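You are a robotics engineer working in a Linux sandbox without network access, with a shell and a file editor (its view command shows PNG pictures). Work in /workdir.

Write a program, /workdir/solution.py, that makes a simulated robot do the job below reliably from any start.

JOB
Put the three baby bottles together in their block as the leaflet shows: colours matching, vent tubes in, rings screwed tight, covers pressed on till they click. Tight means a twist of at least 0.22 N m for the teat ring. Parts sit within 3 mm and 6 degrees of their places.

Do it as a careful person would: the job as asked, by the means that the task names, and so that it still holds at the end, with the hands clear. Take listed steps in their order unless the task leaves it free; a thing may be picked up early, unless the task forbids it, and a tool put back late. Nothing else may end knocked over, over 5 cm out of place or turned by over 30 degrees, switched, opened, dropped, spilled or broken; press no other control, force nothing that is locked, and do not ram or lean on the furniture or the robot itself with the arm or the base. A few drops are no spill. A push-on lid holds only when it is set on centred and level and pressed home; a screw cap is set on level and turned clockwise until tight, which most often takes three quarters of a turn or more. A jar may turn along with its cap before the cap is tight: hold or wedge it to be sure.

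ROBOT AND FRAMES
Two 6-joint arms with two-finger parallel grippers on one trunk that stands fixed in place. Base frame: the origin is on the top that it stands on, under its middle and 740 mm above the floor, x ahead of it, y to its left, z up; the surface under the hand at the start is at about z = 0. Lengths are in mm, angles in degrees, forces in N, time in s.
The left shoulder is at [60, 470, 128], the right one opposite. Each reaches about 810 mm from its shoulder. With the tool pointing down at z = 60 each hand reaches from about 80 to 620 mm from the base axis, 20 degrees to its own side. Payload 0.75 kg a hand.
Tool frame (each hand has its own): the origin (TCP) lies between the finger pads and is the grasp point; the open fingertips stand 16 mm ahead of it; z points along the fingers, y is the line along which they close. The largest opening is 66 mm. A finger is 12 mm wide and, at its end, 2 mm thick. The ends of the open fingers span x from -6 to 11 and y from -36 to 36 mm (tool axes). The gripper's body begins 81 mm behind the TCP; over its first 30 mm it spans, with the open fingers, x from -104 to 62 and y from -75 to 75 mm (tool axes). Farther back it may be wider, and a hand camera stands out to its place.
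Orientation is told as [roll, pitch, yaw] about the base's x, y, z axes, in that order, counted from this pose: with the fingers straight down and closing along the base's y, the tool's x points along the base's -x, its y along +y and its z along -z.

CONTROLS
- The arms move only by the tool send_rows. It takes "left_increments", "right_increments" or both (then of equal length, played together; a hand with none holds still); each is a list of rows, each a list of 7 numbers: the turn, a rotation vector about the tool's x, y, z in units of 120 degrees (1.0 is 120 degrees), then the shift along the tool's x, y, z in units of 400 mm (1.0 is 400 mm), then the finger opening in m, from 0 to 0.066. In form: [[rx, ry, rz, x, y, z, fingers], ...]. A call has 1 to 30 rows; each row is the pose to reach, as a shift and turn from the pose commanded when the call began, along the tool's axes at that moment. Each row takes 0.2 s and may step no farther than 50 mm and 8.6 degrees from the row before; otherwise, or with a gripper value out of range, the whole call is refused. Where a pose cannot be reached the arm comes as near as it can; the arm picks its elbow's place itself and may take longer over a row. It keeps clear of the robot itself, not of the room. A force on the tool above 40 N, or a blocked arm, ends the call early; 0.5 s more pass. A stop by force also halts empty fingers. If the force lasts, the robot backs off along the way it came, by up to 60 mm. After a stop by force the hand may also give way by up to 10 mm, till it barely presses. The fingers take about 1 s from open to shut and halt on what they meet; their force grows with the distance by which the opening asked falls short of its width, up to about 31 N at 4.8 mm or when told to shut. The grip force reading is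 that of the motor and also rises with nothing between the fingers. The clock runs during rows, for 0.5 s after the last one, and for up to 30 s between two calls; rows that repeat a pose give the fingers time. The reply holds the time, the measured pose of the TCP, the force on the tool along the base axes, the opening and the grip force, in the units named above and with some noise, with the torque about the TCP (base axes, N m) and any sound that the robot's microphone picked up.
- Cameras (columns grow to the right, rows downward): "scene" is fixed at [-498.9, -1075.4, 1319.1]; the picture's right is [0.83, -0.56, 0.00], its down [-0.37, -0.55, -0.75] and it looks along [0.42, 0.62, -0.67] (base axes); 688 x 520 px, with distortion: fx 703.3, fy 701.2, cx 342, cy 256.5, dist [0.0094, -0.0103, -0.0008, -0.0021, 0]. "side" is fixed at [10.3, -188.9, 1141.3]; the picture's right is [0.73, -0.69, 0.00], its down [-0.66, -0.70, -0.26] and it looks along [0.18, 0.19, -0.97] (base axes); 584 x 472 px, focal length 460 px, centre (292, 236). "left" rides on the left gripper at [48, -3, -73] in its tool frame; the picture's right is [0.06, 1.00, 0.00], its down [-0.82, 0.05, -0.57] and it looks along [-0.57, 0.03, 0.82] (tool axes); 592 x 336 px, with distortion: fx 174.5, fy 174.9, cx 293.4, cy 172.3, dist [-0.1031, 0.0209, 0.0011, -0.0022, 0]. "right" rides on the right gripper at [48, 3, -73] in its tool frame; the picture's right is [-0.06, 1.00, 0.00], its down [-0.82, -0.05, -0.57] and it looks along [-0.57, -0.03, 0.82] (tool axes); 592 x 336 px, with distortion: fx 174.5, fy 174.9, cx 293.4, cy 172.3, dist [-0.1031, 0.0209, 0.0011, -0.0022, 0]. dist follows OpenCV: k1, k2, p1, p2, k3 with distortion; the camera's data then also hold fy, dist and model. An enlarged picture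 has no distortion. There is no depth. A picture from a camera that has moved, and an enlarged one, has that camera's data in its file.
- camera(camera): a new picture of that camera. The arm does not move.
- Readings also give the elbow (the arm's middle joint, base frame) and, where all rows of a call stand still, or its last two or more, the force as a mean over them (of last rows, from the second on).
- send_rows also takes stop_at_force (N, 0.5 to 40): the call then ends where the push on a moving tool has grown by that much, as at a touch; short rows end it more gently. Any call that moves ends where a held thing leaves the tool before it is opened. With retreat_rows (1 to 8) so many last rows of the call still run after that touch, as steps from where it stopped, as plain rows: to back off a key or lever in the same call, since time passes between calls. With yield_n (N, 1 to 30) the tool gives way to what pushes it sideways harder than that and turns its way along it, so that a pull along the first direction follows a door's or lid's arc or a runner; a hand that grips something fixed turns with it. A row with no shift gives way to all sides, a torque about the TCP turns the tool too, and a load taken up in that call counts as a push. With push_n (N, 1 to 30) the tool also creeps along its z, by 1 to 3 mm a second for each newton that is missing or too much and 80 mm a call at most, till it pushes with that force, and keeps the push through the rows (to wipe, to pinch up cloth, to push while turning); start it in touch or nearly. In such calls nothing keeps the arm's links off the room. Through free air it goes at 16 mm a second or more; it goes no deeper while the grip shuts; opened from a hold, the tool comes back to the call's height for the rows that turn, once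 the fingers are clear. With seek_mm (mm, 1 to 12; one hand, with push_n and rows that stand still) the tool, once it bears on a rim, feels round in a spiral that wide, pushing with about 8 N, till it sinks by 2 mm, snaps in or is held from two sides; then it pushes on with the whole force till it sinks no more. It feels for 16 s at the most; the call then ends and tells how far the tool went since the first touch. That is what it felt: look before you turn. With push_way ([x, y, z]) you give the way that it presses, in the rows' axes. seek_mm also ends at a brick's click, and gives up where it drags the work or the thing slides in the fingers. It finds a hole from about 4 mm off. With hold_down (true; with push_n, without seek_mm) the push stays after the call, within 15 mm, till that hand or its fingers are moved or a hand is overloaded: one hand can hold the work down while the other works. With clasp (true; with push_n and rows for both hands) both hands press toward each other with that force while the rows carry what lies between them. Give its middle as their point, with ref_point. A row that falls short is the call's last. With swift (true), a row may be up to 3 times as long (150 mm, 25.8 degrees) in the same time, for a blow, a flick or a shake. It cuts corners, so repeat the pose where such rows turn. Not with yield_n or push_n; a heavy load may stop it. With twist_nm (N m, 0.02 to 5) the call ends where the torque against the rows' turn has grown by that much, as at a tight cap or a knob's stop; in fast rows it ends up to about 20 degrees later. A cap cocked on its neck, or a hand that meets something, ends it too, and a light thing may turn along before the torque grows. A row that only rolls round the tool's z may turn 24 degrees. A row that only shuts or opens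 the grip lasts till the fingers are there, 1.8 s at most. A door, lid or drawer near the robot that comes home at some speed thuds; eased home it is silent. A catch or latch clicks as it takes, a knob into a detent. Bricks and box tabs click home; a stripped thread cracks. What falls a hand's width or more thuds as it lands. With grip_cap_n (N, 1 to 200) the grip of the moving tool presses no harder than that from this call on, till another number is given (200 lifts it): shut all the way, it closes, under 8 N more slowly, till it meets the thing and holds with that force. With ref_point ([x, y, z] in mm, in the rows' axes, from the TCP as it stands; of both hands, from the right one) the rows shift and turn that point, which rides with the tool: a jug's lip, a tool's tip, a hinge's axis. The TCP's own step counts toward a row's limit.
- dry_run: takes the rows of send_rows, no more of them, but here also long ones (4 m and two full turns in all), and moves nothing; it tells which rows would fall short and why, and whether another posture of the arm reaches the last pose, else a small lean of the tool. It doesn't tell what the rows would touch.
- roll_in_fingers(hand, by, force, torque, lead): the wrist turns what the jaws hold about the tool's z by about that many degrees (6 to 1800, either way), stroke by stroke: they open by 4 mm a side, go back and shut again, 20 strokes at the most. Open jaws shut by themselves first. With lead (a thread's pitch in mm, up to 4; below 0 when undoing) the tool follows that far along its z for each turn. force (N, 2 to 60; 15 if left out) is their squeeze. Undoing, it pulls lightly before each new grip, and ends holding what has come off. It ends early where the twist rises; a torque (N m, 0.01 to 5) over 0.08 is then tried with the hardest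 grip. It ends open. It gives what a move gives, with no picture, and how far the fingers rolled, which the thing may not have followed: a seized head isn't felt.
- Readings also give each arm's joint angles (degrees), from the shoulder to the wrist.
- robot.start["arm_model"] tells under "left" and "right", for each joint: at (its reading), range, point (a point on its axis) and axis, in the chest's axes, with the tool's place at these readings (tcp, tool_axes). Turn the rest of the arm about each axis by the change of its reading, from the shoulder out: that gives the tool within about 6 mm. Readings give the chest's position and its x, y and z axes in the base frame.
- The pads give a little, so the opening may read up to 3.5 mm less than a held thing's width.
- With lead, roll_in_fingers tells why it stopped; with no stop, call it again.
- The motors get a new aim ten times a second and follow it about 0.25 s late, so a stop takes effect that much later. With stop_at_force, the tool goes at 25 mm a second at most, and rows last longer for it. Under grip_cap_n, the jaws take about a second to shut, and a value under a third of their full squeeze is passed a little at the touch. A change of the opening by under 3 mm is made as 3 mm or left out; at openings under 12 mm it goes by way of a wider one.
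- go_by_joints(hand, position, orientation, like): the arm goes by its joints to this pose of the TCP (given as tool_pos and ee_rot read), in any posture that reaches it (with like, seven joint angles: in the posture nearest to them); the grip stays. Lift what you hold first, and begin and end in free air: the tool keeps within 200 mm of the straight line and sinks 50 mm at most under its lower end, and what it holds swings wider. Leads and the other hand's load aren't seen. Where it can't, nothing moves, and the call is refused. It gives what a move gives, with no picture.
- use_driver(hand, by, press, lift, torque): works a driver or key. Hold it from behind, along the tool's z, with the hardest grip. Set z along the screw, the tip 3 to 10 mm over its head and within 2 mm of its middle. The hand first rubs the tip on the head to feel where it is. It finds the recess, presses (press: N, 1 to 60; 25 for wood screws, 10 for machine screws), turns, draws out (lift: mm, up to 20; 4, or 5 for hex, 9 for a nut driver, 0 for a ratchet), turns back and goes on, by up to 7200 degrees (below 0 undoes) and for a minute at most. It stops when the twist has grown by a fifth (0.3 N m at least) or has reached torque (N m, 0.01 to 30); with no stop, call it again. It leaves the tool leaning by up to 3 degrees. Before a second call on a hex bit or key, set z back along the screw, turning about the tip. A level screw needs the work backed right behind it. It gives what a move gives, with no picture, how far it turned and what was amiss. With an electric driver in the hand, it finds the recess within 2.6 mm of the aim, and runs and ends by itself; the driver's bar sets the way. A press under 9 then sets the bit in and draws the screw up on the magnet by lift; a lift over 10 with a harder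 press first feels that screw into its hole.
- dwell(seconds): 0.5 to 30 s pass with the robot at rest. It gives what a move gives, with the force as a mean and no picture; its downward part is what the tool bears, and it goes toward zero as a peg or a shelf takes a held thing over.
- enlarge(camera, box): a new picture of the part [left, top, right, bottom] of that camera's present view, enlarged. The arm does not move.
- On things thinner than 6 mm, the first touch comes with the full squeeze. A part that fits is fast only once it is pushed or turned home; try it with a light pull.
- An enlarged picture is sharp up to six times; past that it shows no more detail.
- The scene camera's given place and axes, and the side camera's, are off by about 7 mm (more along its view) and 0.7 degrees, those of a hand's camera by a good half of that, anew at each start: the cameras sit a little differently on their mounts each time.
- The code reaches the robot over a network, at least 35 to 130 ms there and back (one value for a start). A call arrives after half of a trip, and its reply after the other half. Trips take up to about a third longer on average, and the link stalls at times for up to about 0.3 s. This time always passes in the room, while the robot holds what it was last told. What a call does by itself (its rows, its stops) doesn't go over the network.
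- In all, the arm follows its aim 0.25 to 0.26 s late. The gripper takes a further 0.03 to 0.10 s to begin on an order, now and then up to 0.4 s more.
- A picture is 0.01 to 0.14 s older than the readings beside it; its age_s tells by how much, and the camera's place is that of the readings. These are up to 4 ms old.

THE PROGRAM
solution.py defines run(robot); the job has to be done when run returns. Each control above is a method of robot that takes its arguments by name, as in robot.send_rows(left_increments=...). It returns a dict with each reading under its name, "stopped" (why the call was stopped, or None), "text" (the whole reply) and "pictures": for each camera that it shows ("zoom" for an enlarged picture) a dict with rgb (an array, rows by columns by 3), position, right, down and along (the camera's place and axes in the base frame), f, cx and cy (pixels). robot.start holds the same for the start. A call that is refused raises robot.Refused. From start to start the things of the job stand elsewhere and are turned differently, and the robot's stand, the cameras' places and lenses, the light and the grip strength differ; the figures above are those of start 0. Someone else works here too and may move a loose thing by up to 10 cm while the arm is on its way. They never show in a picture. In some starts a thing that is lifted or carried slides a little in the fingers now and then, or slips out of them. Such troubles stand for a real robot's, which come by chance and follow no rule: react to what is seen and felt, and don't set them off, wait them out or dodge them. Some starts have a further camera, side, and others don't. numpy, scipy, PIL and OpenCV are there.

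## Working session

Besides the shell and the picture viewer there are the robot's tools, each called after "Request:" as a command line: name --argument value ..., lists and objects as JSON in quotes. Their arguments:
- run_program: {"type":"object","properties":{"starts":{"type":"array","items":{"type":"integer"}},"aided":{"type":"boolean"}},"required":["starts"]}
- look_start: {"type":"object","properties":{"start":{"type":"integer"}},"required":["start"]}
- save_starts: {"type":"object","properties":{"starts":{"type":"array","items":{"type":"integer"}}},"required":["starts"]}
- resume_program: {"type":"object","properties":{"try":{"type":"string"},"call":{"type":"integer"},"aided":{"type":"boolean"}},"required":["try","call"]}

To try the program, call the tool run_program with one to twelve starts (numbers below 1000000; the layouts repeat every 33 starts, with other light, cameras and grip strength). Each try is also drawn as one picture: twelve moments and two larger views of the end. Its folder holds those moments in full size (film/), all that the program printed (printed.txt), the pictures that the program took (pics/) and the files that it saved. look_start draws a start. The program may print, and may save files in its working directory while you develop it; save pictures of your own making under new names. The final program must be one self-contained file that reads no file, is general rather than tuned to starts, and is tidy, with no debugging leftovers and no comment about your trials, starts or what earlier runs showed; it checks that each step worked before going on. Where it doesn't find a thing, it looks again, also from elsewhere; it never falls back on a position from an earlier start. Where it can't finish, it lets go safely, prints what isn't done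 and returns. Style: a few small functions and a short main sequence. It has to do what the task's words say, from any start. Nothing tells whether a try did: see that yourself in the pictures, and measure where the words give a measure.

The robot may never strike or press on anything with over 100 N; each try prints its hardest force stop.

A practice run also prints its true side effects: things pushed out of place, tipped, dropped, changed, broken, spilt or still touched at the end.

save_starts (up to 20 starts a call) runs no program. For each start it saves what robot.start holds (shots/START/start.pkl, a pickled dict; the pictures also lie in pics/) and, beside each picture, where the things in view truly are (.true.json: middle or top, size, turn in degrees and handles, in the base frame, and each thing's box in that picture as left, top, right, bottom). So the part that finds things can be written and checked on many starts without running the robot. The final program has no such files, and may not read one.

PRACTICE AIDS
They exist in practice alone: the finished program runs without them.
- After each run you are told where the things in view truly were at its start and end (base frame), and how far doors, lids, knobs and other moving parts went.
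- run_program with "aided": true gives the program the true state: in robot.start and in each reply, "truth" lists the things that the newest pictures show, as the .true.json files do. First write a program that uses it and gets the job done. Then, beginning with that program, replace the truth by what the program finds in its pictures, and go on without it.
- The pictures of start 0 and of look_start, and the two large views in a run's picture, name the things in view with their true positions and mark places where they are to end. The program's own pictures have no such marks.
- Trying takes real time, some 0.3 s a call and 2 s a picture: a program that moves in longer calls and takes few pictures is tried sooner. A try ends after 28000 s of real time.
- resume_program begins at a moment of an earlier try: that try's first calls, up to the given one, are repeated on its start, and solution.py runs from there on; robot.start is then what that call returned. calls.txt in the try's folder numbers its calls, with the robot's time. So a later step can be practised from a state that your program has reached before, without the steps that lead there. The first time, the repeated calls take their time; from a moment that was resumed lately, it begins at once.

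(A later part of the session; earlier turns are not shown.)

```bash
cd /workdir; cat src/45_search.py src/50_scene.py
```

```text
# ---------------------------------------------------------------- finding things in a picture

# For each kind: the height of its middle, the tilts at which it can rest, the least share of its edges to be met.
MIDDLE = dict(block=30, stand=84, leaflet=0, bottle=54, tube=72, ring=9, cover=25)
RESTS = dict(bottle=(0, 90), tube=(0, 78.5), ring=(0, 117), cover=(0, 90, 180))
CONVINCING = dict(block=.7, stand=.82, leaflet=.85, bottle=.58, tube=.7, ring=.62, cover=.72)


def resting(kind, lean):
    """The pose of a thing that rests on the table at this tilt, with its middle over the origin."""
    T = spin(1, lean) @ pose(-MIDDLE[kind] * UP)
    return shifted(T, -UP * carry(T, surface(kind) if lean else [(0, 0, 0)])[:, 2].min())


def unexplained(view, points, others):
    """Those of these points that lie neither in a known thing nor in line with one."""
    for kind, T in others:
        behind = points + (0 if kind in BOXES else 80) * unit(points - view.eye)
        points = points[~blocks_view(kind, T, behind, view.eye) & (distance(kind, T, points) > 4)]
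    return points


def spots_for(view, thing, height, step):
    """The points at this height where the picture shows the thing's colour."""
    bounds = np.s_[300:640:step, -400:400:step] if thing.kind == 'leaflet' else np.s_[-90:660:step, -740:720:step]
    spots = np.mgrid[bounds].reshape(2, -1).T
    spots = np.c_[spots, np.full(len(spots), height)]
    if thing.kind == 'leaflet':
        return spots
    shows = view.share(thing.colour) * view.open * (view.pale() if thing.colour == 'white' else 1)
    shows = cv2.dilate(shows, np.ones((int(view.focal[0] * dict(bottle=.17, ring=.08).get(thing.kind, .012)),) * 2))
    return spots[(sample(shows, view.project(spots)) > .5) & (unit(view.eye - spots)[:, 2] > .6)]


def contrast(view, thing, poses, width):
    """For each pose, how far the thing's colour lies inside its outline and not outside."""
    pieces = outline(thing, np.array([0, -50, 2000.] if thing.kind in BOXES else [250., 0, 350]))
    points, out = (np.vstack([p[i] for p in pieces if p[0] == thing.colour]) for i in (1, 2))
    points, out = (a[::len(a) // 30 + 1] for a in (points, out))
    inner, outer = (view.project(carry(poses, points + side * out)) for side in (-min(width, 3), width))
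    share = view.share(thing.colour)
    if thing.colour == 'white':
        brighter = (sample(view.hsv[2], inner) + 1) / (sample(view.hsv[2], outer) + 1)
        score = sample(share, inner) * ramp(brighter, 1.03, 1.2)
    else:
        score = np.maximum(sample(share, inner) - sample(share, outer), 0)
    return (score * sample(view.open, outer)).mean(1)


def likely_poses(view, thing, lean, others):
    """A few rough poses at which the picture may show the thing, resting at this tilt."""
    rest, step = resting(thing.kind, lean), 8 if thing.kind in BOXES else 4
    spots = unexplained(view, spots_for(view, thing, carry(rest, MIDDLE[thing.kind] * UP)[2], step), others)
    yaws = (np.arange(-115, -64, 3) if thing.kind == 'leaflet' else np.arange(0, 180, 5) if thing.kind in BOXES
            else np.arange(0, 360, 10) if lean % 180 else np.zeros(1))
    poses = shifted(spin(2, yaws) @ rest, spots[:, None] * (1, 1, 0)).reshape(-1, 4, 4)
    if not len(poses):
        return
    if thing.kind in BODIES:
        eye = np.einsum('ni,nij->nj', view.eye - poses[:, :3, 3], poses[:, :3, :3])
        poses = poses @ spin(2, np.arctan2(eye[:, 1], eye[:, 0]) / DEG)
    scores = np.concatenate([contrast(view, thing, poses[i:i + 4000], step) for i in range(0, len(poses), 4000)])
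    middles = carry(poses, [MIDDLE[thing.kind] * UP])[:, 0]
    for _ in range(7):
        best = np.argmax(scores)
        if scores[best] < .2:
            return
        yield poses[best]
        scores[norm(middles - middles[best]) < 4 * step] = 0


def search(view, thing, others, leans):
    """The best convincing fit of the thing in this picture, if there is one."""
    askew = 5 if len(leans) > 1 else 2.5
    spread, best, most = np.diag([6, 6, 6, askew, askew, 4]) ** 2, None, 0
    for lean in leans:
        for T in likely_poses(view, thing, lean, others):
            fit = Fit(view, thing, T, spread, others)
            if (fit.share > CONVINCING[thing.kind] and fit.shown > (.5 if thing.kind == 'leaflet' else .68)
                    and fit.stretch < 4.5 and len(unexplained(view, carry(fit.T, [MIDDLE[thing.kind] * UP]), others))):
                merit = fit.share * (2 + fit.shown) - fit.stretch / 20
                best, most = (fit, merit) if merit > most else (best, most)
    return best


# ---------------------------------------------------------------- the scene

# The spread of a thing that has just been found, and the play of a thing, by how it rests.
FLAT, ANYHOW = [40, 40, .3, .1, .1, 20], [40, 40, 5, 5, 5, 20]
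SLIDING, TUMBLING, SEATED = np.array([(2, 2, 0, 0, 0, 1), (2, 2, 1.5, 1.5, 1.5, 1), (.5, .5, 0, 0, 0, 0)])
GRIPPED = np.array([1.5, .5, 1.5, 1, 2.5, 1])
SURE = 2


class Scene:
    """The arms, and all that is known about the things on the table."""

    def __init__(self, robot):
        self.robot, self.belief = robot, Belief()
        self.arms = [Arm(robot, self.belief, side) for side in ('left', 'right')]
        kinds = ([('block', 'wood'), ('stand', 'white'), ('leaflet', 'white')]
                 + [(kind, colour) for kind in ('bottle', 'ring') for colour in COLOURS]
                 + [('tube', 'blue'), ('cover', 'white')] * 3)
        self.things = [Thing(self.belief, kind, colour) for kind, colour in kinds]
        self.block, self.stand, self.leaflet = self.things[:3]
        self.marks = np.zeros((len(POCKETS), len(COLOURS)))

    def parts(self, kind):
        return [thing for thing in self.things if thing.kind == kind]

    def lacking(self, kind, rider):
        """The parts of one kind that have no part of the other kind fitted to them."""
        return [part for part in self.parts(kind) if not any(r.fitted and r.parent is part for r in self.parts(rider))]

    def in_hand(self):
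        return self.arms[0].held or self.arms[1].held

    def lose(self, thing):
        thing.attach(None, thing.pose(), ANYHOW)
        thing.credit = 0

    def shake(self, thing, amount):
        self.belief.loosen(thing.slot, amount * thing.play)

    def grasp(self, arm, thing):
        """Notes that the fingers have shut on a part, which centres it between them."""
        local = inv(arm.tool.pose()) @ thing.pose()
        local = aligned(local, unit(local[:3, 2] * (1, 0, 1)))
        local[1, 3] = 0
        thing.attach(arm.tool, local, [1, .3, 1, .5, 1.5, .5])
        arm.held, arm.width, thing.play = thing, arm.gap, GRIPPED

    def release(self, arm, holder):
        thing, arm.held = arm.held, None
        thing.attach(holder, inv(holder.pose()) @ thing.pose() if holder else thing.pose(), [1.5, 1.5, 2, 2, 2, 2])
        thing.play = TUMBLING

    def settle(self, thing, seat, slack):
        """Notes that a part rests level on its seat, about this near to its middle."""
        self.belief.observe(thing, thing.parent, like(thing.local, seat), np.diag([1 / slack] * 2 + [5, 8, 8, 0]))
        thing.play = SEATED

    def others(self, *left_out):
        return [(thing.kind, thing.pose()) for thing in self.things if thing.credit and thing not in left_out]

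    def obstacles(self, *left_out):
        fixed = [('mast', pose((-10, 0, 0)))] + [('shoulder', arm.origin) for arm in self.arms]
        return fixed + self.others(*left_out, *[arm.held for arm in self.arms])

    def look(self, arm, box=None, wanted=()):
        """Takes a picture, follows the known things in it and searches it for the wanted ones."""
        reply = self.robot.enlarge(camera=arm.side, box=box) if box else self.robot.camera(camera=arm.side)
        picture = reply['pictures']['zoom' if box else arm.side]
        arm.stand_at(camera_pose(picture) @ inv(arm.mount))
        view = View(picture, arm.camera, arm.gains)
        if not arm.held and not box:
            arm.fingers.gap = arm.gap
            fit = Fit(view, arm.fingers, arm.fingers.pose(), self.belief.spread(arm.fingers, arm.camera), [])
            if fit.share > .5:
                self.accept(view, arm.fingers, fit)
        view.cover_fingers(arm.tool.pose(), arm.gap)
        for thing in self.things:
            thing.seen = False
        known = [thing for thing in self.things if thing.credit and norm(thing.place() - view.eye) < 650]
        if np.trace(self.belief.spread(arm.camera)[3:, 3:]) > 1.5:
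            known.sort(key=lambda thing: -self.fit(view, thing).worth(thing))
        for thing in known:
            self.follow(view, thing)
        self.discover(view, [thing for thing in wanted if not thing.credit])
        if self.block.seen and not any(bottle.handled for bottle in self.parts('bottle')):
            self.read_marks(view)
        return view

    def accept(self, view, thing, fit):
        self.belief.observe(thing, view.camera, fit.seen, fit.root)
        view.update()
        thing.seen = True

    def fit(self, view, thing):
        spread = self.belief.spread(thing, view.camera) + np.diag((thing.play + [.7, .7, .7, .3, .3, .3]) ** 2)
        return Fit(view, thing, thing.pose(), spread, self.others(thing))

    def follow(self, view, thing):
        """Fits a thing near where it is believed to be, and keeps count of how well that goes."""
        self.shake(thing, .05)
        fit = self.fit(view, thing)
        enough = CONVINCING[thing.kind] * (.6 if thing.parent else .75 if thing.credit >= SURE else .92)
        if fit.share > enough and fit.met > 12 and fit.stretch < 5:
            if self.belief.surprise(thing, view.camera, fit.seen, fit.root) > 4:
                self.shake(thing, 2)
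            fit.root /= max(self.belief.surprise(thing, view.camera, fit.seen, fit.root) / 3.5, 1) ** 2
            self.accept(view, thing, fit)
            if norm(view.eye - thing.seen_from) > 60 and fit.shown > .6:
                thing.credit, thing.seen_from = min(thing.credit + 1, SURE + 1), view.eye
        elif fit.shown > .6 and unit(view.eye - thing.place())[2] > .6 and not thing.parent:
            thing.credit -= 1

    def discover(self, view, wanted):
        """Searches a picture for things whose places are unknown."""
        hopeless = set()
        for thing in wanted:
            if (thing.kind, thing.colour) in hopeless:
                continue
            leans = RESTS[thing.kind] if thing.handled or thing.kind == 'tube' else [0]
            fit = search(view, thing, self.others(), leans)
            if not fit:
                hopeless.add((thing.kind, thing.colour))
                continue
            thing.attach(None, fit.guess, ANYHOW if len(leans) > 1 else FLAT)
            thing.credit, thing.seen_from, thing.play = 1, view.eye, TUMBLING if len(leans) > 1 else SLIDING
            self.accept(view, thing, fit)
            if thing is self.block:
                self.marks[:] = 0

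    def read_marks(self, view):
        """Adds up which colours show on the block's top beside each pocket."""
        for votes, x in zip(self.marks, POCKETS):
            points = carry(self.block.pose(), [(x + dx, y, 30) for dx in range(-20, 21, 5) for y in (-37, 37)])
            for kind, T in self.others(self.block):
                points = points[~blocks_view(kind, T, points, view.eye)]
            pixels = view.project(points)
            votes += [sample(view.share(colour) * view.open, pixels).sum() for colour in COLOURS]

    def pocket(self, colour):
        """Where the pocket that is marked with this colour lies along the block."""
        order = max(itertools.permutations(range(3)), key=lambda order: self.marks[order, range(3)].sum())
        return POCKETS[order[COLOURS.index(colour)]]

    def go(self, arm, T):
        """Takes a hand to a pose by a free way, with the other arm parked."""
        for other in self.arms:
            if other is not arm and not other.parked:
                self.park(other)
        self.travel(arm, T)

    def travel(self, arm, T):
        arm.parked = False
        ceiling = 135 if self.leaflet.credit else 280
        for _ in range(2):
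            arm.follow(route(arm, T, self.obstacles(), ceiling))
            if norm(arm.miss((0, 0, 0), T[:3, 3])) < 14:
                return
            arm.rest()
        raise Trouble('the %s arm did not get there' % arm.side)

    def park(self, arm):
        self.travel(arm, pose(arm.origin[:3, 3] + (210, 0, 190)) @ DOWN)
        arm.parked = True


# ---------------------------------------------------------------- looking round

ZOOMS = ([40, 0, 336, 168], [256, 0, 552, 168])
SPOTS = ((230, 60), (380, 260), (470, 480), (250, 520), (130, 290))


def inspect(scene, spot, turn=0, height=310, arms=None):
    """Looks at a spot from above, with the arm that does so most easily, and searches for what is missing."""
    def stance(arm):
        x, y = spot[:2] - arm.origin[:2, 3]
        return (*vantage(arm, spot, np.arctan2(y, x) / DEG + turn, height, scene.obstacles()), arm)

    cost, T, arm = min(map(stance, arms or scene.arms), key=lambda option: option[0] + option[2].parked)
    if np.isfinite(cost):
        scene.go(arm, T)
        for box in (None, *ZOOMS):
            scene.look(arm, box, scene.things)


def survey(scene, turn):
    for arm, side in zip(scene.arms, (1, -1)):
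        for x, y in SPOTS:
            if not all(thing.credit for thing in scene.things):
                inspect(scene, np.array([x, side * y, 0.]), turn * side, arms=[arm])


def locate(scene):
    """Makes sure of the place of every thing: looks where it was last, then all over the table."""
    for round_, turn in enumerate((0, 70, -70, 140, -140, 30, -30)):
        for thing in scene.things:
            if thing.credit < SURE and thing.seen_from.any():
                inspect(scene, carry(thing.pose(), MIDDLE[thing.kind] * UP) * (1, 1, 0), turn + 45, 270)
        if round_ or not any(thing.seen_from.any() and not thing.credit for thing in scene.things):
            survey(scene, turn)
        if all(thing.credit >= SURE for thing in scene.things):
            return
    missing = {thing.kind for thing in scene.things if not thing.credit} - {'stand', 'leaflet'}
    if missing:
        raise Trouble('not found: ' + ', '.join(missing))
```

```bash
cd /workdir; cat src/60_skills.py src/70_main.py; cat dev/dbg.py; cat mk.sh build.sh lg.sh
```

```text
# ---------------------------------------------------------------- picking and placing

class Hold:
    """A way to hold a part: the fingertips' height on it, its width there, the opening before and the squeeze."""

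    def __init__(self, tips, width, opening, squeeze, leans=range(-60, 61, 10)):
        self.width, self.opening, self.squeeze = width, opening, squeeze
        self.grips = np.array([grip(tips, lean) for lean in leans])


ACROSS = (-110, -90, -70, 70, 90, 110)
HOLDS = dict(bottle=[Hold(96, 37, 58, 200)], ring=[Hold(4, 49.5, 66, 200)], cover=[Hold(14, 48, 66, 16)],
             tube=[Hold(75.5, 14, 27, 18)] + [Hold(z, 7.6, 24, 18, ACROSS) for z in (12, 30, 48)])
# How a part goes onto its seat: the seat's height in the holder, the height on the part of what has to line up,
# and the heights above the seat at which the hand pauses, first in the free and then in touch.
SEATS = dict(bottle=(8, 0, (50, 33, 26), (14, -2)), tube=(41.5, 70.5, (90, 14, 5), (-1.5,)),
             ring=(105.5, 0, (45, 20, 13), (4, -3)), cover=(11, 0, (60, 19, 12), (0,)))
ON_TABLE = (50, 14, 6), (-1,)


def sight(scene, arm, thing):
    """Looks at a thing that the hand is about to work on; it counts as lost if it doesn't show."""
    for slack in (0, 2.5):
        scene.shake(thing, slack)
        scene.look(arm)
        if thing.seen:
            return
    scene.lose(thing)
    raise Trouble('a %s is not where it was' % thing.kind)


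def check_load(scene, arm):
    """Makes sure that the held part is still there, and sees how it sits in the fingers."""
    thing = arm.held
    for slack in (.5, 3):
        if arm.gap < arm.width - 6:
            break
        scene.shake(thing, slack)
        scene.look(arm)
        if thing.seen:
            return
    raise Trouble('a %s has slipped' % thing.kind)


def reach_for(scene, arm, thing, tool, opening):
    """Brings the open fingers round a thing, to a tool pose that keeps to it as its estimate improves."""
    before = thing.pose()
    target = lambda back: like(before, thing.pose()) @ inv(before) @ tool @ pose(-back * UP)
    arm.opening = opening
    scene.go(arm, target(HOVER))
    for _ in range(3):
        sight(scene, arm, thing)
        off = step_between(arm.tool.pose(), target(HOVER))
        if norm(off[:3]) < 5 and norm(off[3:]) < 2:
            break
        arm.straight(target(HOVER))
    others = scene.obstacles(thing)
    if clearance(arm, arm.joints(np.array([target(back) for back in (30, 12, 0)])), others, opening)[0].min() < 0:
        raise Trouble('a %s is hemmed in' % thing.kind)
    arm.straight(target(22))
    sight(scene, arm, thing)
    for back in (7, 0):
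        arm.bring(PINCH, carry(target(back), PINCH))
        arm.trim(PINCH, carry(target(back), PINCH), arm.tool.pose()[:3, 2])


def pick(scene, arm, thing, hold, tool, lift):
    reach_for(scene, arm, thing, tool, hold.opening)
    thing.handled = True
    arm.shut(hold.squeeze)
    if not hold.width - 4.5 < arm.gap < hold.width + 2.5:
        scene.shake(thing, 2)
        raise Trouble('the fingers missed a %s' % thing.kind)
    scene.grasp(arm, thing)
    arm.straight(shifted(arm.tool.pose(), lift))
    check_load(scene, arm)


def wiggle(arm, point, depth):
    """Feels round in small circles under a light push; tells whether a point of the tool has sunk to this depth."""
    for radius in (.4, .8):
        arm.press(7)
        arm.press(7, [arm.q + (0, 0, 0, x, y, 0) for x, y, _ in np.tile(circle(radius, 0, 8), (2, 1))] + [arm.q])
        if carry(arm.tool.pose(), point)[2] < depth + 3:
            return True
    return False


def put(scene, arm, holder, seat, tool):
    """Sets the held part down on a seat in the holder's frame, or on the table, and lets go."""
    thing = arm.held
    mate, free, touching = SEATS[thing.kind][1:] if holder else (MIDDLE[thing.kind], *ON_TABLE)
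    goal = lambda height: shifted(holder.pose() @ seat if holder else seat, height * UP)
    ends = lambda height: (carry(thing.local, mate * UP), carry(goal(height), mate * UP))
    scene.go(arm, shifted(tool, free[0] * UP))
    for _ in range(3):
        check_load(scene, arm)
        if holder and not (holder.seen or scene.block.seen):
            sight(scene, arm, scene.block)
        upright = like(thing.pose(), goal(free[0])) @ inv(thing.local)
        off = step_between(arm.tool.pose(), upright)
        if norm(off[:3]) < 5 and norm(off[3:]) < 1.5:
            break
        arm.straight(upright)
    for height in free[1:]:
        arm.bring(*ends(height))
        if height == free[1]:
            check_load(scene, arm)
        arm.trim(*ends(height), UP)
    for height in touching:
        point, depth = ends(height)
        arm.bring(point, depth)
        depth = ends(max(height, 0))[1][2]
        if carry(arm.tool.pose(), point)[2] > depth + 4.5 and not wiggle(arm, point, depth):
            raise Trouble('a %s does not go onto its seat' % thing.kind)
    let_go(scene, arm, holder)
    sight(scene, arm, thing)


def let_go(scene, arm, holder=None):
    """Opens the fingers and draws them back."""
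    if arm.held:
        scene.release(arm, holder)
    arm.open_to(min(arm.gap + 16, OPEN))
    arm.straight(arm.tool.pose() @ pose(-HOVER * UP))


class Errand:
    """Taking one part to its seat: in one grasp, or else with a stop on the table."""
    STOPOVER = 9

    def __init__(self, scene, thing, holder):
        self.scene, self.thing, self.holder = scene, thing, holder
        x = scene.pocket(thing.colour) if holder is scene.block else 0
        self.seat, self.holds = pose((x, 0, SEATS[thing.kind][0])), HOLDS[thing.kind]
        self.goal, self.obstacles = holder.pose() @ self.seat, scene.obstacles(thing)
        self.rise = SEATS[thing.kind][2][0] * UP
        self.lift = self.rise if thing.parent else 55 * way_out(thing.kind, thing.pose(), self.obstacles)

    def costs(self, T, lift):
        """The cost of meeting the part at T, for each arm and grip."""
        return np.array([np.concatenate([visits(arm, T, hold.grips, lift, hold.opening, self.obstacles)[0].min(1)
                                         for hold in self.holds]) for arm in self.scene.arms])

    def first(self):
        return self.costs(self.thing.pose(), self.lift)

    def last(self):
        return self.costs(self.goal, self.rise)

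    def stopovers(self):
        """Poses on the table: each with the costs of meeting the part there and of taking it on from there."""
        lying = self.thing.kind == 'tube'
        rests = spin(2, np.arange(0, 360, 60)) @ resting('tube', RESTS['tube'][1]) if lying else [np.eye(4)]
        poses = [shifted(rest, spot) for spot in free_spots(self.obstacles, 6 if lying else 12) for rest in rests]
        there = [self.costs(T, ON_TABLE[0][0] * UP) for T in poses]
        return [(T, costs, (costs + self.last).min() + self.STOPOVER) for T, costs in zip(poses, there)]

    def direct_cost(self):
        return (self.first + self.last).min()

    def plan(self):
        """The cheapest first grasp: its cost, arm, hold and tool pose."""
        total = self.first + self.last
        if total.min() > self.first.min() + self.last.min() + self.STOPOVER:
            total = np.min([total] + [self.first + costs + rest for _, costs, rest in self.stopovers], 0)
        side, index = np.unravel_index(np.argmin(total), total.shape)
        arm, (hold, chosen) = self.scene.arms[side], [(hold, g) for hold in self.holds for g in hold.grips][index]
        costs, tools = visits(arm, self.thing.pose(), chosen[None], self.lift, hold.opening, self.obstacles)
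        return total.min(), arm, hold, tools[0, np.argmin(costs)]

    def deliver(self, arm):
        """Puts the held part on its seat if this grasp allows it, else on the table."""
        def option(holder, seat, T, lift, rest):
            costs, tools = visits(arm, T, inv(self.thing.local)[None], lift, arm.gap + 16, self.obstacles)
            costs = costs[0] + (np.nan_to_num(arm.joints(tools[0])[:, 5] - arm.q[5]) / 200) ** 2
            return costs.min() + rest, holder, seat, tools[0, np.argmin(costs)]

        options = [option(self.holder, self.seat, self.goal, self.rise, 0)]
        if options[0][0] > 2 * self.STOPOVER:
            options += [option(None, T, T, ON_TABLE[0][0] * UP, min(rest, 99)) for T, _, rest in self.stopovers]
        cost, *where = min(options, key=lambda option: option[0])
        if not np.isfinite(cost):
            raise Trouble('there is nowhere to put a %s' % self.thing.kind)
        put(self.scene, arm, *where)

    def done(self):
        """Whether the part sits squarely on its seat."""
        thing, mate = self.thing, SEATS[self.thing.kind][1] * UP
        if thing.parent is not self.holder:
            return False
        off = inv(self.seat) @ thing.local
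        if (carry(off, mate) - mate)[2] > 4 or tilt(off) > 5:
            return False
        if thing.kind in ('bottle', 'tube'):
            self.scene.settle(thing, self.seat, 1.5 if thing.kind == 'bottle' else 20)
        return norm((thing.local - self.seat)[:2, 3]) < (1.8 if thing.kind == 'tube' else 4)


def install(scene, thing, holder):
    """Takes a part to its seat on the holder."""
    for _ in range(4):
        errand = Errand(scene, thing, holder)
        if errand.done():
            return
        arm = next((arm for arm in scene.arms if arm.held is thing), None)
        if not arm:
            cost, arm, *grasp = errand.plan()
            if not np.isfinite(cost):
                raise Trouble('a %s cannot be grasped' % thing.kind)
            pick(scene, arm, thing, *grasp, errand.lift)
        errand.deliver(arm)
    raise Trouble('a %s does not sit right' % thing.kind)


# ---------------------------------------------------------------- screwing and pressing

TIGHT_HEIGHT, TIGHT_TWIST = 100.5, .27


def stroke_for(scene, ring):
    """The arm, grip, first tool pose and angle of the longest clockwise stroke on a ring."""
    options = []
    for arm, lean in itertools.product(scene.arms, (0, -8, 8, -16, 16, -26, 26)):
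        held = grip(14.5, lean, (.5, 0, 13))
        costs, tools = (a[0, ::-1] for a in visits(arm, aligned(ring.pose(), UP), held[None], 0 * UP, 58,
                                                   scene.obstacles(ring)))
        q = arm.joints(tools)
        onward = (costs < 30) & np.roll(costs < 30, -1) & (np.abs(np.roll(q, -1, 0) - q).max(1) < 30)
        steps = [np.argmin(np.r_[np.roll(onward, -i), False]) for i in range(len(q))]
        first = np.argmax(steps)
        if steps[first] >= 4:
            merit = min(steps[first], 20) - abs(lean) - np.median(np.roll(costs, -first)[:steps[first]])
            options.append((merit, arm, held, tools[first], 10 * steps[first]))
    if not options:
        raise Trouble('a ring is out of reach')
    return max(options, key=lambda option: option[0])[1:]


def swing(arm, held, angle, pace):
    """The joint angles that turn the hand clockwise about the axis of what it grips."""
    turns = spin(2, -np.linspace(0, angle, int(abs(angle) / pace) + 2)[1:])
    return joints_for(frames(arm.q)[6] @ inv(held) @ turns @ held)


def screw(scene, ring):
    """Turns a ring till it is tight. The fingertips bear on its ledge, and their push wedges the bottle in the block."""
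    arm, held, tool, span = stroke_for(scene, ring)
    reach_for(scene, arm, ring, tool, 58)
    turned = 0
    while turned < 1500:
        arm.shut(200)
        if not 39 < arm.gap < 45.5:
            raise Trouble('the fingers missed the ledge of a ring')
        last = turned >= 600
        force, angle = (35, min(span, 60)) if last else (14 if turned < 200 else 22, span)
        arm.press(force)
        stopped = arm.press(force, swing(arm, held, angle, 2 if last else 7), twist_nm=TIGHT_TWIST)
        turned += angle
        arm.press(0)
        if stopped and 'torque' in stopped:
            break
        arm.open_to(58)
        scene.shake(ring, .5)
        arm.follow(arm.joints(shifted(arm.tool.pose(), 5 * UP) @ inv(held) @ spin(2, np.linspace(0, angle, 12)) @ held))
        sight(scene, arm, ring)
        goal = carry(like(arm.tool.pose() @ inv(held), ring.pose()) @ held, PINCH)
        arm.bring(PINCH, goal)
        arm.trim(PINCH, goal, UP)
    let_go(scene, arm)
    scene.shake(ring, 1)
    sight(scene, arm, ring)
    if turned >= 1500 or abs(ring.local[2, 3] - TIGHT_HEIGHT) > 2.5:
        raise Trouble('a ring is not tight')
    scene.settle(ring, pose(TIGHT_HEIGHT * UP), .4)


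def click_on(scene, cover):
    """Presses on a cover with the shut fingertips till it clicks."""
    tips = np.array([3.2, 0, FINGERTIP])
    grips = np.array([grip(52, lean, tips) for lean in range(-30, 31, 10)])
    options = [(*visits(arm, cover.pose(), grips, 0 * UP, 0, scene.obstacles(cover)), arm) for arm in scene.arms]
    costs, tools, arm = min(options, key=lambda option: option[0].min() + 2 * option[2].parked)
    reach_for(scene, arm, cover, tools[np.unravel_index(np.argmin(costs), costs.shape)], 0)
    arm.bring(tips, carry(cover.pose(), 47 * UP))
    for force in (14, 24, 34):
        if 'snap' not in arm.heard:
            arm.press(force)
    arm.press(0)
    let_go(scene, arm)
    scene.shake(cover, 1)
    sight(scene, arm, cover)
    if 'snap' not in arm.heard and cover.local[2, 3] > SEATS['cover'][0] + 1.5:
        raise Trouble('a cover does not click on')
    scene.settle(cover, pose(SEATS['cover'][0] * UP), .4)


# ---------------------------------------------------------------- the job

def recover(scene):
    """Gets the hands clear after a step has failed, and notes what has slipped out of them."""
    for arm in scene.arms:
        if arm.parked:
            continue
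        arm.press(0)
        if arm.held and arm.gap < arm.width - 6:
            scene.lose(arm.held)
            arm.held = None
        if arm.held:
            arm.straight(shifted(arm.tool.pose(), 30 * UP))
        else:
            let_go(scene, arm)


def insist(scene, step, *things):
    """Tries a step several times, and looks round again between the tries."""
    for tries_left in range(6, -1, -1):
        try:
            locate(scene)
            return step(scene, *things)
        except Trouble:
            if not tries_left:
                raise
            try:
                recover(scene)
            except Trouble:
                pass


def easiest(scene, kind, holders):
    """Of the loose parts of a kind and the holders that lack one, the pair to do next."""
    parts = [part for part in scene.parts(kind) if not part.fitted]
    errands = [Errand(scene, part, holder) for part, holder in zip(parts, holders)]
    costs = np.array([[min((a.first + b.last).min(), 30) for b in errands] for a in errands])
    order = min(itertools.permutations(range(len(parts))), key=lambda order: costs[range(len(parts)), order].sum())
    first = np.argmin(costs[range(len(parts)), order])
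    return parts[first], holders[order[first]]


def fit_bottle(scene):
    bottles = [bottle for bottle in scene.parts('bottle') if not bottle.fitted]
    bottle = scene.in_hand() or min(bottles, key=lambda bottle: Errand(scene, bottle, scene.block).direct_cost())
    install(scene, bottle, scene.block)
    bottle.fitted = True


def fit_tube(scene):
    tube, bottle = easiest(scene, 'tube', scene.lacking('bottle', 'tube'))
    tube = scene.in_hand() or tube
    install(scene, tube, bottle)
    tube.fitted = True


def fit_ring(scene):
    bottles = {bottle.colour: bottle for bottle in scene.lacking('bottle', 'ring')}
    rings = [ring for ring in scene.parts('ring') if not ring.fitted]
    ring = scene.in_hand() or min(rings, key=lambda ring: Errand(scene, ring, bottles[ring.colour]).direct_cost())
    install(scene, ring, bottles[ring.colour])
    screw(scene, ring)
    ring.fitted = True


def fit_cover(scene):
    cover, ring = easiest(scene, 'cover', scene.lacking('ring', 'cover'))
    cover = scene.in_hand() or cover
    for arm in scene.arms:
        arm.heard = ''
    install(scene, cover, ring)
    click_on(scene, cover)
    cover.fitted = True


def run(robot):
    scene = Scene(robot)
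    try:
        for step in (fit_bottle, fit_tube, fit_ring, fit_cover):
            for _ in COLOURS:
                insist(scene, step)
    except Trouble as trouble:
        print('Stopped, because', trouble)
        print('Not fitted:', ', '.join('%s %s' % (part.colour, part.kind) for part in scene.things[3:] if not part.fitted))
    for arm in scene.arms:
        if not arm.parked:
            scene.park(arm)


# ================================================================ development harness
import time, traceback, pickle, os, sys
np.set_printoptions(precision=1, suppress=True, linewidth=220)
NAMES={'tube stand':'stand','bottle leaflet':'leaflet','bottle block':'block','vented bottle':'bottle','teat ring':'ring','teat cover':'cover','vent tube':'tube'}
MID=dict(stand=42,leaflet=0,block=15,bottle=56,ring=26.5,cover=24.5,tube=42.5)
class D: depth=0; n=0; clock=0; truth=[]; fits=[]; scene=None; log=None; step=0; rec=[]; quiet=False; t0=time.time(); troubles=[]; events=[]; inside=0
def log(*a): print('#%d %.0fs'%(D.n,D.clock)+'  '*D.depth,*a,file=D.log,flush=True)
def name(x):
    if isinstance(x,Thing): return '%s%s'%(x.kind,x.colour[0].upper() if x.kind in('bottle','ring') else D.scene.parts(x.kind).index(x) if x.kind in('tube','cover') else '')
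    if isinstance(x,Arm): return x.side
    if isinstance(x,np.ndarray): return str(x[:3,3])+'t%.0f'%tilt(x@DOWN if x[2,2]<0 else x) if x.shape==(4,4) else str(x) if x.size<7 else ''
    if isinstance(x,(int,float,str)): return str(x)
    if callable(x): return x.__name__
    return ''
class Wrap:
    def __init__(s,robot): s.robot=robot; s.start=robot.start; s.Refused=robot.Refused; D.truth=robot.start.get('truth',[])
    def __getstate__(s): return {}
    def __getattr__(s,nm):
        if nm.startswith('__') or nm=='robot': raise AttributeError
        def f(**k):
            r=getattr(s.robot,nm)(**k); D.n+=1; D.clock=r.get('clock',D.clock); D.last=r
            D.rec.append((nm,k,{a:(b if a!='pictures' else {c:{e:g for e,g in d.items() if e!='rgb'} for c,d in b.items()}) for a,b in r.items()}))
            if r.get('truth'): D.truth=r['truth']
            if nm=='send_rows':
                side='left' if 'left_increments' in k else 'right'
                extra=[l for l in r['text'].split('\n') if not l.startswith(('clock','left','right','chest')) and l.strip()]
                log('. %s%d p%s F%s Tz%.2f gap%.1f'%(side[0],len(k[side+'_increments']),np.array(r[side+'_tool_pos']),np.round(r[side+'_wrist_force']).astype(int),r[side+'_torque'][2],r[side+'_finger_gap']),{a:b for a,b in k.items() if 'incr' not in a} or '',' | '.join(extra)[:200])
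            return r
        return f
def truth_list(truth):
    out=[]
    for t in truth:
        if t['name'] not in NAMES: continue
        k=NAMES[t['name']]; c=np.array(t['centre'],float)
        if k=='leaflet': c=carry(pose(c*[1,1,0],(0,0,t['yaw'])),(0,-96.5,0))
        out.append((k,c,t))
    return out
def err(t):
    c=carry(t.pose(),(0,0,MID[t.kind])); L=[u for u in truth_list(D.truth) if u[0]==t.kind]
    if not L: return ''
    u=min(L,key=lambda u:norm(u[1]-c)); return ' e%s t%.0f/%d'%(np.round(c-u[1]).astype(int),tilt(t.pose()),u[2]['tilt'])
def overlay(view,fits,k=1.5):
    im=np.clip(view.image[:,:,::-1],0,255)*(.6+.4*view.open[:,:,None]); im=cv2.resize(im.astype(np.uint8),None,fx=k,fy=k,interpolation=cv2.INTER_CUBIC)
    for th,f in fits:
        if hasattr(f.edges,'weight'):
            for u,w in zip(f.edges.pixels,f.edges.weight): cv2.circle(im,tuple(np.int32(((u+.5)*k-.5)*16)),13,((0,255,255) if th.seen else (255,128,0)) if w>.4 else (0,0,255),-1,cv2.LINE_AA,4)
            if th.kind!='fingers': cv2.putText(im,'%s %.2f'%(name(th),f.share),tuple(np.int32(f.edges.pixels.max(0)*k)),0,.38,(255,255,0),1)
    cv2.putText(im,'#%d'%D.n,(4,16),0,.55,(255,255,255),2)
    return im
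def traced(fn):
    @functools.wraps(fn)
    def g(*a,**k):
        log('>',fn.__name__,' '.join(filter(None,map(name,a)))); D.depth+=1
        try: r=fn(*a,**k)
        except Trouble as e:
            if not hasattr(e,'told'): e.told=True; log('!! TROUBLE',e); D.troubles.append('#%d %s'%(D.n,e))
            raise
        finally: D.depth-=1
        if isinstance(r,(bool,np.bool_)): log('<',r)
        return r
    return g
def patch():
    G=globals()
    for nm in TRACE:
        if '.' in nm: c,m=nm.split('.'); hasattr(G[c],m) and setattr(G[c],m,traced(getattr(G[c],m)))
        elif nm in G: G[nm]=traced(G[nm])
    fit0,accept0,look0,trim0,insist0,init0=Scene.fit,Scene.accept,Scene.look,Arm.trim,insist,Scene.__init__
    def init(s,*a): D.scene=s; init0(s,*a)
    def fit(s,view,thing,*a,**k): f=fit0(s,view,thing,*a,**k); D.fits[thing]=f; return f
    def accept(s,view,thing,f): D.fits[thing]=f; accept0(s,view,thing,f)
    def look(s,arm,*a,**k):
        D.fits={}; before={t:t.credit for t in s.things}; v=look0(s,arm,*a,**k); cv2.imwrite('o%04d.jpg'%D.n,overlay(v,D.fits.items()),[1,88]); out=[]
        for t,f in D.fits.items():
            if t.kind=='fingers': continue
            near=norm((t.place()-carry(arm.tool.pose(),(0,0,20)))[:2])<45 or t is arm.held; changed=bool(before[t])!=bool(t.credit) or t.credit<before[t]
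            if near or changed:
                L=inv(arm.tool.pose())@t.pose() if t is arm.held else t.local if t.parent else t.pose()
                out.append('%s%s%s %.2f v%.1f s%.1f %s%s%s'%('' if t.seen else '-',name(t),'(c%d>%d)'%(before[t],t.credit) if changed else '',f.share,f.shown,getattr(f,'stretch',0),L[:3,3],' ax%s'%(L[:2,2]/DEG) if t.parent else '',err(t)))
        log('look',arm.side[0],'; '.join(out)); return v
    def trim(s,point,goal,way,*a):
        m0=s.miss(point,goal); trim0(s,point,goal,way,*a); log('trim',m0,'->',s.miss(point,goal))
    def ins(scene,step,*a):
        if D.step<SKIP: D.step+=1; return
        pickle.dump(scene,open('ck%d.pkl'%D.step,'wb')); log('=== step',D.step,step.__name__,'real %.0f'%(time.time()-D.t0)); D.step+=1
        if D.step>STOP: raise Trouble('stop')
        return insist0(scene,step,*a)
    def event(cls,m):
        f0=getattr(cls,m)
        def f(s,*a):
            code=lambda x:('T',D.scene.things.index(x)) if isinstance(x,Thing) else ('A',D.scene.arms.index(x)) if isinstance(x,Arm) else ('L',len(x)) if m=='look' and isinstance(x,list) and isinstance(x[0],Thing) else ('V',x)
            top=not D.inside; D.inside+=1
            if top and hasattr(D.scene,'things'): D.events.append((D.n,m,[('A',D.scene.arms.index(s))] if cls is Arm else [code(x) for x in a]))
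            try: return f0(s,*a)
            finally: D.inside-=1
        setattr(cls,m,f)
    Scene.fit,Scene.accept,Scene.look,Arm.trim,G['insist'],Scene.__init__=fit,accept,look,trim,ins,init
    event(Arm,'take')
    for m in 'look lose shake grasp release settle'.split(): event(Scene,m)
TRACE='sight check_load reach_for pick wiggle put let_go install screw click_on recover locate inspect survey Scene.park Scene.travel Scene.lose drag verify settle_block'.split()
real_run=run; SKIP=0; STOP=99; RESUME=None
def run(robot):
    D.log=open('log.txt','w'); patch(); w=Wrap(robot)
    if RESUME:
        class U(pickle.Unpickler):
            def find_class(s,m,n): return globals()[n] if n in globals() and not m.startswith('numpy') else super().find_class(m,n)
        S=D.scene=U(open(RESUME,'rb')).load(); S.robot=w
        for a in S.arms: a.robot=w
        Scene.__new__=lambda c,*a:S; Scene.__init__=lambda *a:None
    try: real_run(w)
    except Exception: log(traceback.format_exc()); print(traceback.format_exc()[-500:])
    finally:
        pickle.dump((robot.start,D.rec,D.events),open('rec.pkl','wb'))
        print('calls %d clock %.0f real %.0f steps %d troubles %d'%(D.n,D.clock,time.time()-D.t0,D.step,len(D.troubles)),'; '.join(D.troubles)[:300])
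#!/bin/bash
# mk.sh [python settings]  -> development solution.py
cd /workdir; ./build.sh; cat dev/core.py dev/dbg.py > dev/live.py; echo "$1" >> dev/live.py; python3 -m py_compile dev/live.py
printf "import sys\nsys.path.insert(0, '/workdir/dev')\nfrom live import run  # $(md5sum < dev/live.py | cut -c1-8)\n" > solution.py
#!/bin/bash
cd /workdir; cat src/[0-9]*.py > dev/core.py
#!/bin/bash
# lg.sh run from to [width]
awk -v a=$2 -v b=$3 '{n=substr($1,2)+0} n>=a&&n<=b' /workdir/runs/$1/log.txt | grep -v '> travel\|> check_load\|> sight' | sed 's/  */ /g; s/\[ /[/g; s/ \]/]/g' | cut -d' ' -f1,3- | cut -c1-${4:-260}
```

```bash
cd /workdir; diff <(cat dev/core.py dev/dbg.py) dev/live.py | grep '^>' | tail -60; ls runs | tail -12; cat runs/023*/printed.txt | head -80
```

```text
> HAZY = dict(OPAQUE, bottle=[(28, 0, 95), (18.5, 95, 112)])
>         points, out = along_loop(loop, eye, 14 if size < 25 else 40 if size < 250 else 90)
>         self.pixels = view.project(points)
>         self.scan(view, tangent, np.array([p[0] for p in pieces])[self.piece])
>     def scan(self, view, tangent, colours):
>             beyond = {'hole': brighter[k] * outer(share), 'white': np.maximum(1 - .6 * brighter[k], drop)}
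>         enough = CONVINCING[thing.kind] * (.75 if thing.credit >= SURE else .92)
> def real_run(robot):
>     S=Scene(robot); a=S.arms[1]; rng=np.random.default_rng(1); out=[]
>     def dith(n,hold,amp):
>         return np.repeat([amp*(1-i/n)*(-1)**i for i in range(n)]+[0],hold)[:,None]*np.array([.4,.9,-.8,.4,.5,.5])
>     P=dict(none=np.zeros((0,6)),hold5=np.zeros((5,6)),d8x1=dith(8,1,1),d8x1b=dith(8,1,1.6),d14x1=dith(14,1,1.5),d6x2=dith(6,2,1),d10x2=dith(10,2,1.2))
>     a.follow([a.joints(pose((330,-330,330))@spin(2,25)@DOWN)]); a.rest(); home=a.aim.copy()
>     for nm,pat in P.items():
>         for k in range(7):
>             away=home+rng.choice([-1,1],6)*1.6
>             a.send([away,away,away,(away+home)/2,home]+list(home+pat)); q1=a.q.copy(); a.take(robot.dwell(seconds=1.0)); out.append((nm,away-home,q1-home,a.q-home))
>     pickle.dump((home,out),open('exp.pkl','wb'))
019_start3
020_start0
020_start2
021_start0
021_start2
021_start3
021_start4
021_start5
021_start6
022_start0
022_start6
023_start0
calls 99 clock 265 real 301 steps 0 troubles 0 
```

```bash
cd /workdir; cat dev/rp.py; cat t24.py; ./lg.sh 021_start2 20 110 200
```

```text
"""offline replay of a recorded run with the present core"""
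import sys,glob,os,pickle,json
sys.path.insert(0,'/workdir/dev')
src=open('/workdir/dev/core.py').read()+open('/workdir/dev/dbg.py').read()
exec(compile(src,'core+dbg','exec'))
class Fake:
    def __init__(s,run):
        s.dir='/workdir/runs/'+run; s.start,s.rec,s.events=pickle.load(open(s.dir+'/rec.pkl','rb'))
        files=sorted((f for f in glob.glob(s.dir+'/pics/*.png') if not os.path.basename(f).startswith('000_')),key=lambda f:int(os.path.basename(f).split('_')[0]))
        ns=[i+1 for i,r in enumerate(s.rec) if r[0] in('camera','enlarge')]; assert len(ns)==len(files),(len(ns),len(files)); s.file=dict(zip(ns,files))
    def reply(s,**k):
        r=s.rec[s.n][2]; s.n+=1; D.n=s.n; D.truth=r.get('truth') or D.truth
        return dict(r,pictures={c:dict(p,rgb=cv2.imread(s.file[s.n])[:,:,::-1].copy()) for c,p in r['pictures'].items()})
    camera=enlarge=reply
def replay(run,stop=1e9,hook=None,draw=(),first=0):
    R=Fake(run); S=D.scene=Scene(R); fits={}
    fit0,acc0=S.fit,S.accept
    def fit(view,t,*a,**k): fits[t]=f=fit0(view,t,*a,**k); return f
    def acc(view,t,f): fits[t]=f; acc0(view,t,f)
    S.fit,S.accept=fit,acc
    dec=lambda c:S.things[c[1]] if c[0]=='T' else S.arms[c[1]] if c[0]=='A' else S.things if c[0]=='L' else c[1]
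    for n,m,args in R.events:
        if n>stop: break
        a=[dec(c) for c in args]
        if m=='take':
            if n: a[0].take(R.rec[n-1][2])
        elif m=='look':
            R.n=n; fits.clear(); v=S.look(*a)
            if n+1 in draw: cv2.imwrite('/tmp/r%04d.jpg'%(n+1),overlay(v,fits.items(),2),[1,92])
            if hook: hook(S,n+1,a[0],v,fits,R)
        else: getattr(S,m)(*a)
    return S
def evec(t):
    c=carry(t.pose(),(0,0,MID[t.kind])); L=[u for u in truth_list(D.truth) if u[0]==t.kind]
    if not L: return np.full(3,np.nan),np.nan
    u=min(L,key=lambda u:norm(u[1]-c)); return c-u[1],u[2]['tilt']
#20 look l 
#21 look l 
#21 > inspect [230. -60. 0.] 0
#21 > park left
#22 . l15 p[261.4 461. 318.9] F[0 -2 1] Tz0.05 gap66.0 
#23 . r14 p[204.1 -118.9 309.5] F[-3 -6 -5] Tz0.05 gap66.0 
#24 look r 
#25 look r 
#26 look r 
#26 > inspect [380. -260. 0.] 0
#27 . r9 p[323.2 -304.7 306.6] F[4 3 4] Tz0.01 gap66.0 
#28 look r ringO 0.92 v1.0 s1.4 [303. -300. -0.] e[8 1 -1] t0/0; cover0(c0>1) 0.99 v1.0 s0.4 [445.6 -452.2 -0.] e[10 2 -1] t0/0
#29 look r ringO 0.87 v1.0 s0.8 [303.4 -300. 0.] e[8 1 0] t0/0
#30 look r ringO 0.88 v1.0 s0.7 [304. -299.8 0.] e[9 1 0] t0/0
#30 > inspect [470. -480. 0.] 0
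#31 . r8 p[395.8 -481.7 307.1] F[-6 1 -5] Tz-0.01 gap66.0 
#32 look r 
#33 look r 
#34 look r 
#34 > inspect [250. -520. 0.] 0
#35 . r8 p[175.7 -506.1 308.7] F[2 2 4] Tz-0.15 gap66.0 
#36 look r cover1(c0>1) 0.84 v1.0 s0.9 [237.1 -435.2 -0.] e[9 2 -1] t0/0
#37 look r 
#38 look r 
#38 > inspect [130. -290. 0.] 0
#39 . r19 p[108.7 -361.3 309.9] F[3 0 4] Tz0.10 gap66.0 
#40 look r ringG(c0>1) 0.70 v1.0 s2.2 [116.2 -250.4 0.] e[8 0 0] t0/0; cover2(c0>1) 0.83 v1.0 s0.9 [160.8 -350.5 -0.] e[9 3 -1] t0/0
#41 look r 
#42 look r 
#42 > inspect [135. 276.8 0.] 115 270
#42 > park right
#43 . r13 p[260.5 -475.9 316.8] F[0 0 1] Tz-0.11 gap66.0 
#44 . l11 p[91.7 246. 272.2] F[1 2 0] Tz-0.08 gap66.0 
#45 look l 
#46 look l 
#47 look l 
#47 > inspect [116.7 -249. 0.] 115 270
#47 > park left
#48 . l11 p[262.3 460. 320.2] F[0 -1 -3] Tz0.10 gap66.0 
#49 . r28 p[173.6 -248.3 267.8] F[-2 -5 -4] Tz-0.09 gap66.0 
#50 look r 
#51 look r 
#52 look r 
#52 > survey 70
#52 > install bottleO block
#52 > pick right bottleO [341.9 -92.9 112.]t0 [0. 0. 55.]
#52 > reach_for right bottleO [341.9 -92.9 112.]t0 58
#53 . r20 p[337.2 -101. 172.6] F[-6 -8 -2] Tz0.12 gap58.0 
#54 look r bottleO 0.78 v1.0 s0.6 [340.9 -94. -0.] e[9 3 0] t0/0
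#55 . r3 p[338.5 -99.4 132.9] F[0 0 3] Tz0.06 gap58.0 
#56 look r bottleO 0.84 v1.0 s0.2 [340.8 -93.9 -0.1] e[9 3 0] t0/0
#57 . r2 p[338.5 -99.4 115.6] F[-1 1 3] Tz-0.07 gap58.0 
#57 trim [-0.2 -0. 1.7] -> [-0.2 -0. 1.7]
#58 . r1 p[338.5 -100. 110.1] F[0 1 3] Tz-0.04 gap58.0 
#59 . r1 p[338.3 -100. 109.2] F[-2 0 2] Tz0.01 gap58.0 
#59 trim [-0.3 0.6 0.2] -> [-0.1 0.6 1.2]
#60 . r1 p[338.9 -99.2 112.5] F[0 1 8] Tz-0.02 gap34.4 {'grip_cap_n': 200} 
#61 . r5 p[338. -99.5 161.] F[0 1 -4] Tz0.05 gap34.4 
#62 look r bottleO 0.85 v0.7 s0.2 [4.6 -0. 114.] ax[-0.7 0.] e[8 3 0] t1/1
#62 > put right block [0. 0. 8.]t0 [190. -20.8 121.6]t1
#63 . r11 p[190.3 -28.7 165.7] F[4 12 2] Tz0.07 gap34.2 
#64 look r block 0.89 v0.4 s0.9 [189.4 -24.4 -0.5] e[8 3 -1] t0/0; bottleO 0.89 v0.7 s0.0 [4.7 -0. 114.] ax[-0.7 -0.] e[8 2 0] t0/0
#65 . r3 p[190.3 -28.9 155.2] F[1 1 2] Tz0.05 gap34.2 
#66 look r block 0.91 v0.4 s1.1 [189.3 -24.5 -0.5] e[8 3 -1] t0/0; bottleO 0.92 v0.7 s0.1 [4.6 0. 114.] ax[-0.6 -0.] e[8 2 0] t0/0
#66 trim [-0. -0.2 -2.] -> [-0. -0.2 -2.]
#67 . r1 p[189.9 -29.7 145.4] F[1 1 2] Tz0.08 gap34.2 
#68 . r1 p[190. -29.3 142.1] F[-1 -5 0] Tz0.12 gap34.2 
#69 . r1 p[190.2 -27.6 140.8] F[1 -1 0] Tz0.03 gap34.2 
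#70 . r1 p[189.9 -28.1 140.8] F[1 0 0] Tz0.12 gap34.2 
#70 trim [0.1 1.1 0.6] -> [0.4 -0.2 5.2]
#71 . r1 p[189.8 -28.4 134.5] F[0 2 3] Tz0.05 gap34.2 
#72 . r2 p[189.8 -28.1 120.7] F[1 4 11] Tz-0.22 gap34.2 
#72 > let_go right block
#73 . r1 p[189.4 -27.9 117.5] F[1 1 2] Tz0.00 gap50.2 
#74 . r5 p[189.6 -28.7 171.5] F[0 1 -5] Tz-0.08 gap50.2 
#75 look r block 0.94 v0.5 s0.5 [189.2 -24.6 -0.5] e[8 2 -1] t0/0; bottleO 0.93 v1.0 s0.7 [0.3 0.3 8.9] ax[0.6 -0.1] e[8 1 0] t1/0
#75 === step 1 fit_bottle real 180
#75 > locate 
#75 > survey 0
#75 > install bottleP block
#75 > pick left bottleP [136.1 275.2 112.1]t0 [0. 0. 55.]
#75 > reach_for left bottleP [136.1 275.2 112.1]t0 58
#75 > park right
#76 . r17 p[257.6 -476.1 317.7] F[2 1 -1] Tz-0.03 gap50.2 
#77 . l12 p[125.1 279.8 176.3] F[3 -4 2] Tz0.02 gap58.0 
#78 look l bottleP 0.84 v1.0 s0.6 [135.2 276.9 0.3] e[6 3 0] t0/0
#79 . l3 p[127. 276.8 136.3] F[1 0 3] Tz-0.05 gap58.0 
#80 look l bottleP 0.85 v1.0 s0.2 [135.3 276.8 0.3] e[6 3 0] t0/0
#81 . l2 p[127.5 275.8 121.3] F[1 -1 3] Tz0.01 gap58.0 
#81 trim [0.1 0.4 0.3] -> [0.1 0.4 0.3]
#82 . l1 p[127.6 275.8 114.7] F[0 -2 3] Tz0.11 gap58.0 
#82 trim [0.1 0.4 -0.2] -> [0.1 0.4 -0.2]
#83 . l1 p[128. 275.5 116.] F[1 1 11] Tz-0.16 gap36.6 {'grip_cap_n': 200} 
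#84 . l5 p[126.6 276.7 171.2] F[-1 0 -5] Tz0.10 gap35.6 
#85 look l bottleP 0.86 v0.7 s0.6 [5.1 -0. 113.5] ax[0.1 -0.1] e[7 2 1] t1/0
#85 > put left block [95. 0. 8.]t0 [167.3 62.6 120.8]t0
#86 . l12 p[163.8 67.9 177.] F[3 -6 1] Tz0.03 gap35.6 
#87 look l bottleP 0.74 v0.7 s0.5 [5.2 -0.1 113.5] ax[0.1 -0.1] e[9 2 0] t0/0
#88 . l3 p[161.9 67.9 158.6] F[2 0 4] Tz-0.08 gap35.6 
#89 look l bottleP 0.74 v0.7 s0.5 [5.5 -0.1 113.5] ax[-0. -0.1] e[9 2 0] t1/0
#90 . l1 p[160.9 70.1 156.5] F[2 -3 2] Tz-0.07 gap35.6 
#91 . l1 p[161.3 68.3 156.] F[1 0 2] Tz-0.07 gap35.6 
#92 . l1 p[161.3 67.9 155.8] F[0 1 2] Tz-0.06 gap35.6 
#92 trim [-0.5 3.1 -0.] -> [0.2 -0. 2.2]
#93 . l1 p[161.6 66.9 152.6] F[1 -1 2] Tz-0.01 gap35.6 
#94 . l1 p[160.9 69.2 151.] F[-1 2 0] Tz0.08 gap35.6 
#95 . l1 p[161. 68.8 150.9] F[0 2 2] Tz0.00 gap35.6 
#96 . l1 p[161.1 66.8 150.7] F[0 0 2] Tz0.07 gap35.6 
#96 trim [-0.1 1.3 -1.6] -> [0.6 1.4 0.3]
#97 . l2 p[161.4 67.7 141.2] F[0 0 2] Tz0.06 gap35.6 
#98 . l2 p[161.6 68.4 126.3] F[1 -3 12] Tz0.05 gap35.6 
#98 > let_go left block
#99 . l1 p[161.3 68.5 122.5] F[0 -1 4] Tz0.03 gap51.6 
#100 . l5 p[160.6 71.7 179.8] F[0 0 -4] Tz-0.04 gap51.6 
#101 look l bottleP 0.79 v1.0 s0.4 [94.5 -0.2 9.4] ax[-0.1 0.4] e[8 2 1] t0/0
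#101 === step 2 fit_bottle real 244
#101 > locate 
#101 > survey 0
#101 > install bottleG block
#101 > pick left bottleG [251.6 352.3 113.4]t20 [0. 0. 55.]
#101 > reach_for left bottleG [251.6 352.3 113.4]t20 58
#102 . l12 p[223.7 357.5 172.1] F[3 0 3] Tz-0.06 gap57.6 
#103 look l bottleG 0.74 v1.0 s0.8 [251.9 352. -0.1] e[7 4 0] t0/0
#104 . l3 p[234.8 353. 131.9] F[-1 -2 3] Tz0.04 gap57.6 
#105 look l bottleG 0.74 v1.0 s1.0 [251.9 352. -0.1] e[7 4 0] t0/0
#106 . l2 p[242.1 352.2 117.3] F[-1 -1 3] Tz0.04 gap57.6 
#107 . l1 p[241.9 351. 116.9] F[1 0 3] Tz-0.04 gap57.6 
#107 trim [-0.5 -1.5 0.4] -> [-0.2 -0.2 0.8]
#108 . l1 p[243.7 349. 111.8] F[0 0 3] Tz-0.09 gap57.6 
#109 . l1 p[244.1 350.4 110.7] F[1 3 2] Tz-0.04 gap57.6 
#110 . l1 p[244.1 350.5 110.6] F[2 0 2] Tz-0.06 gap57.6 cat: t24.py: No such file or directory
```

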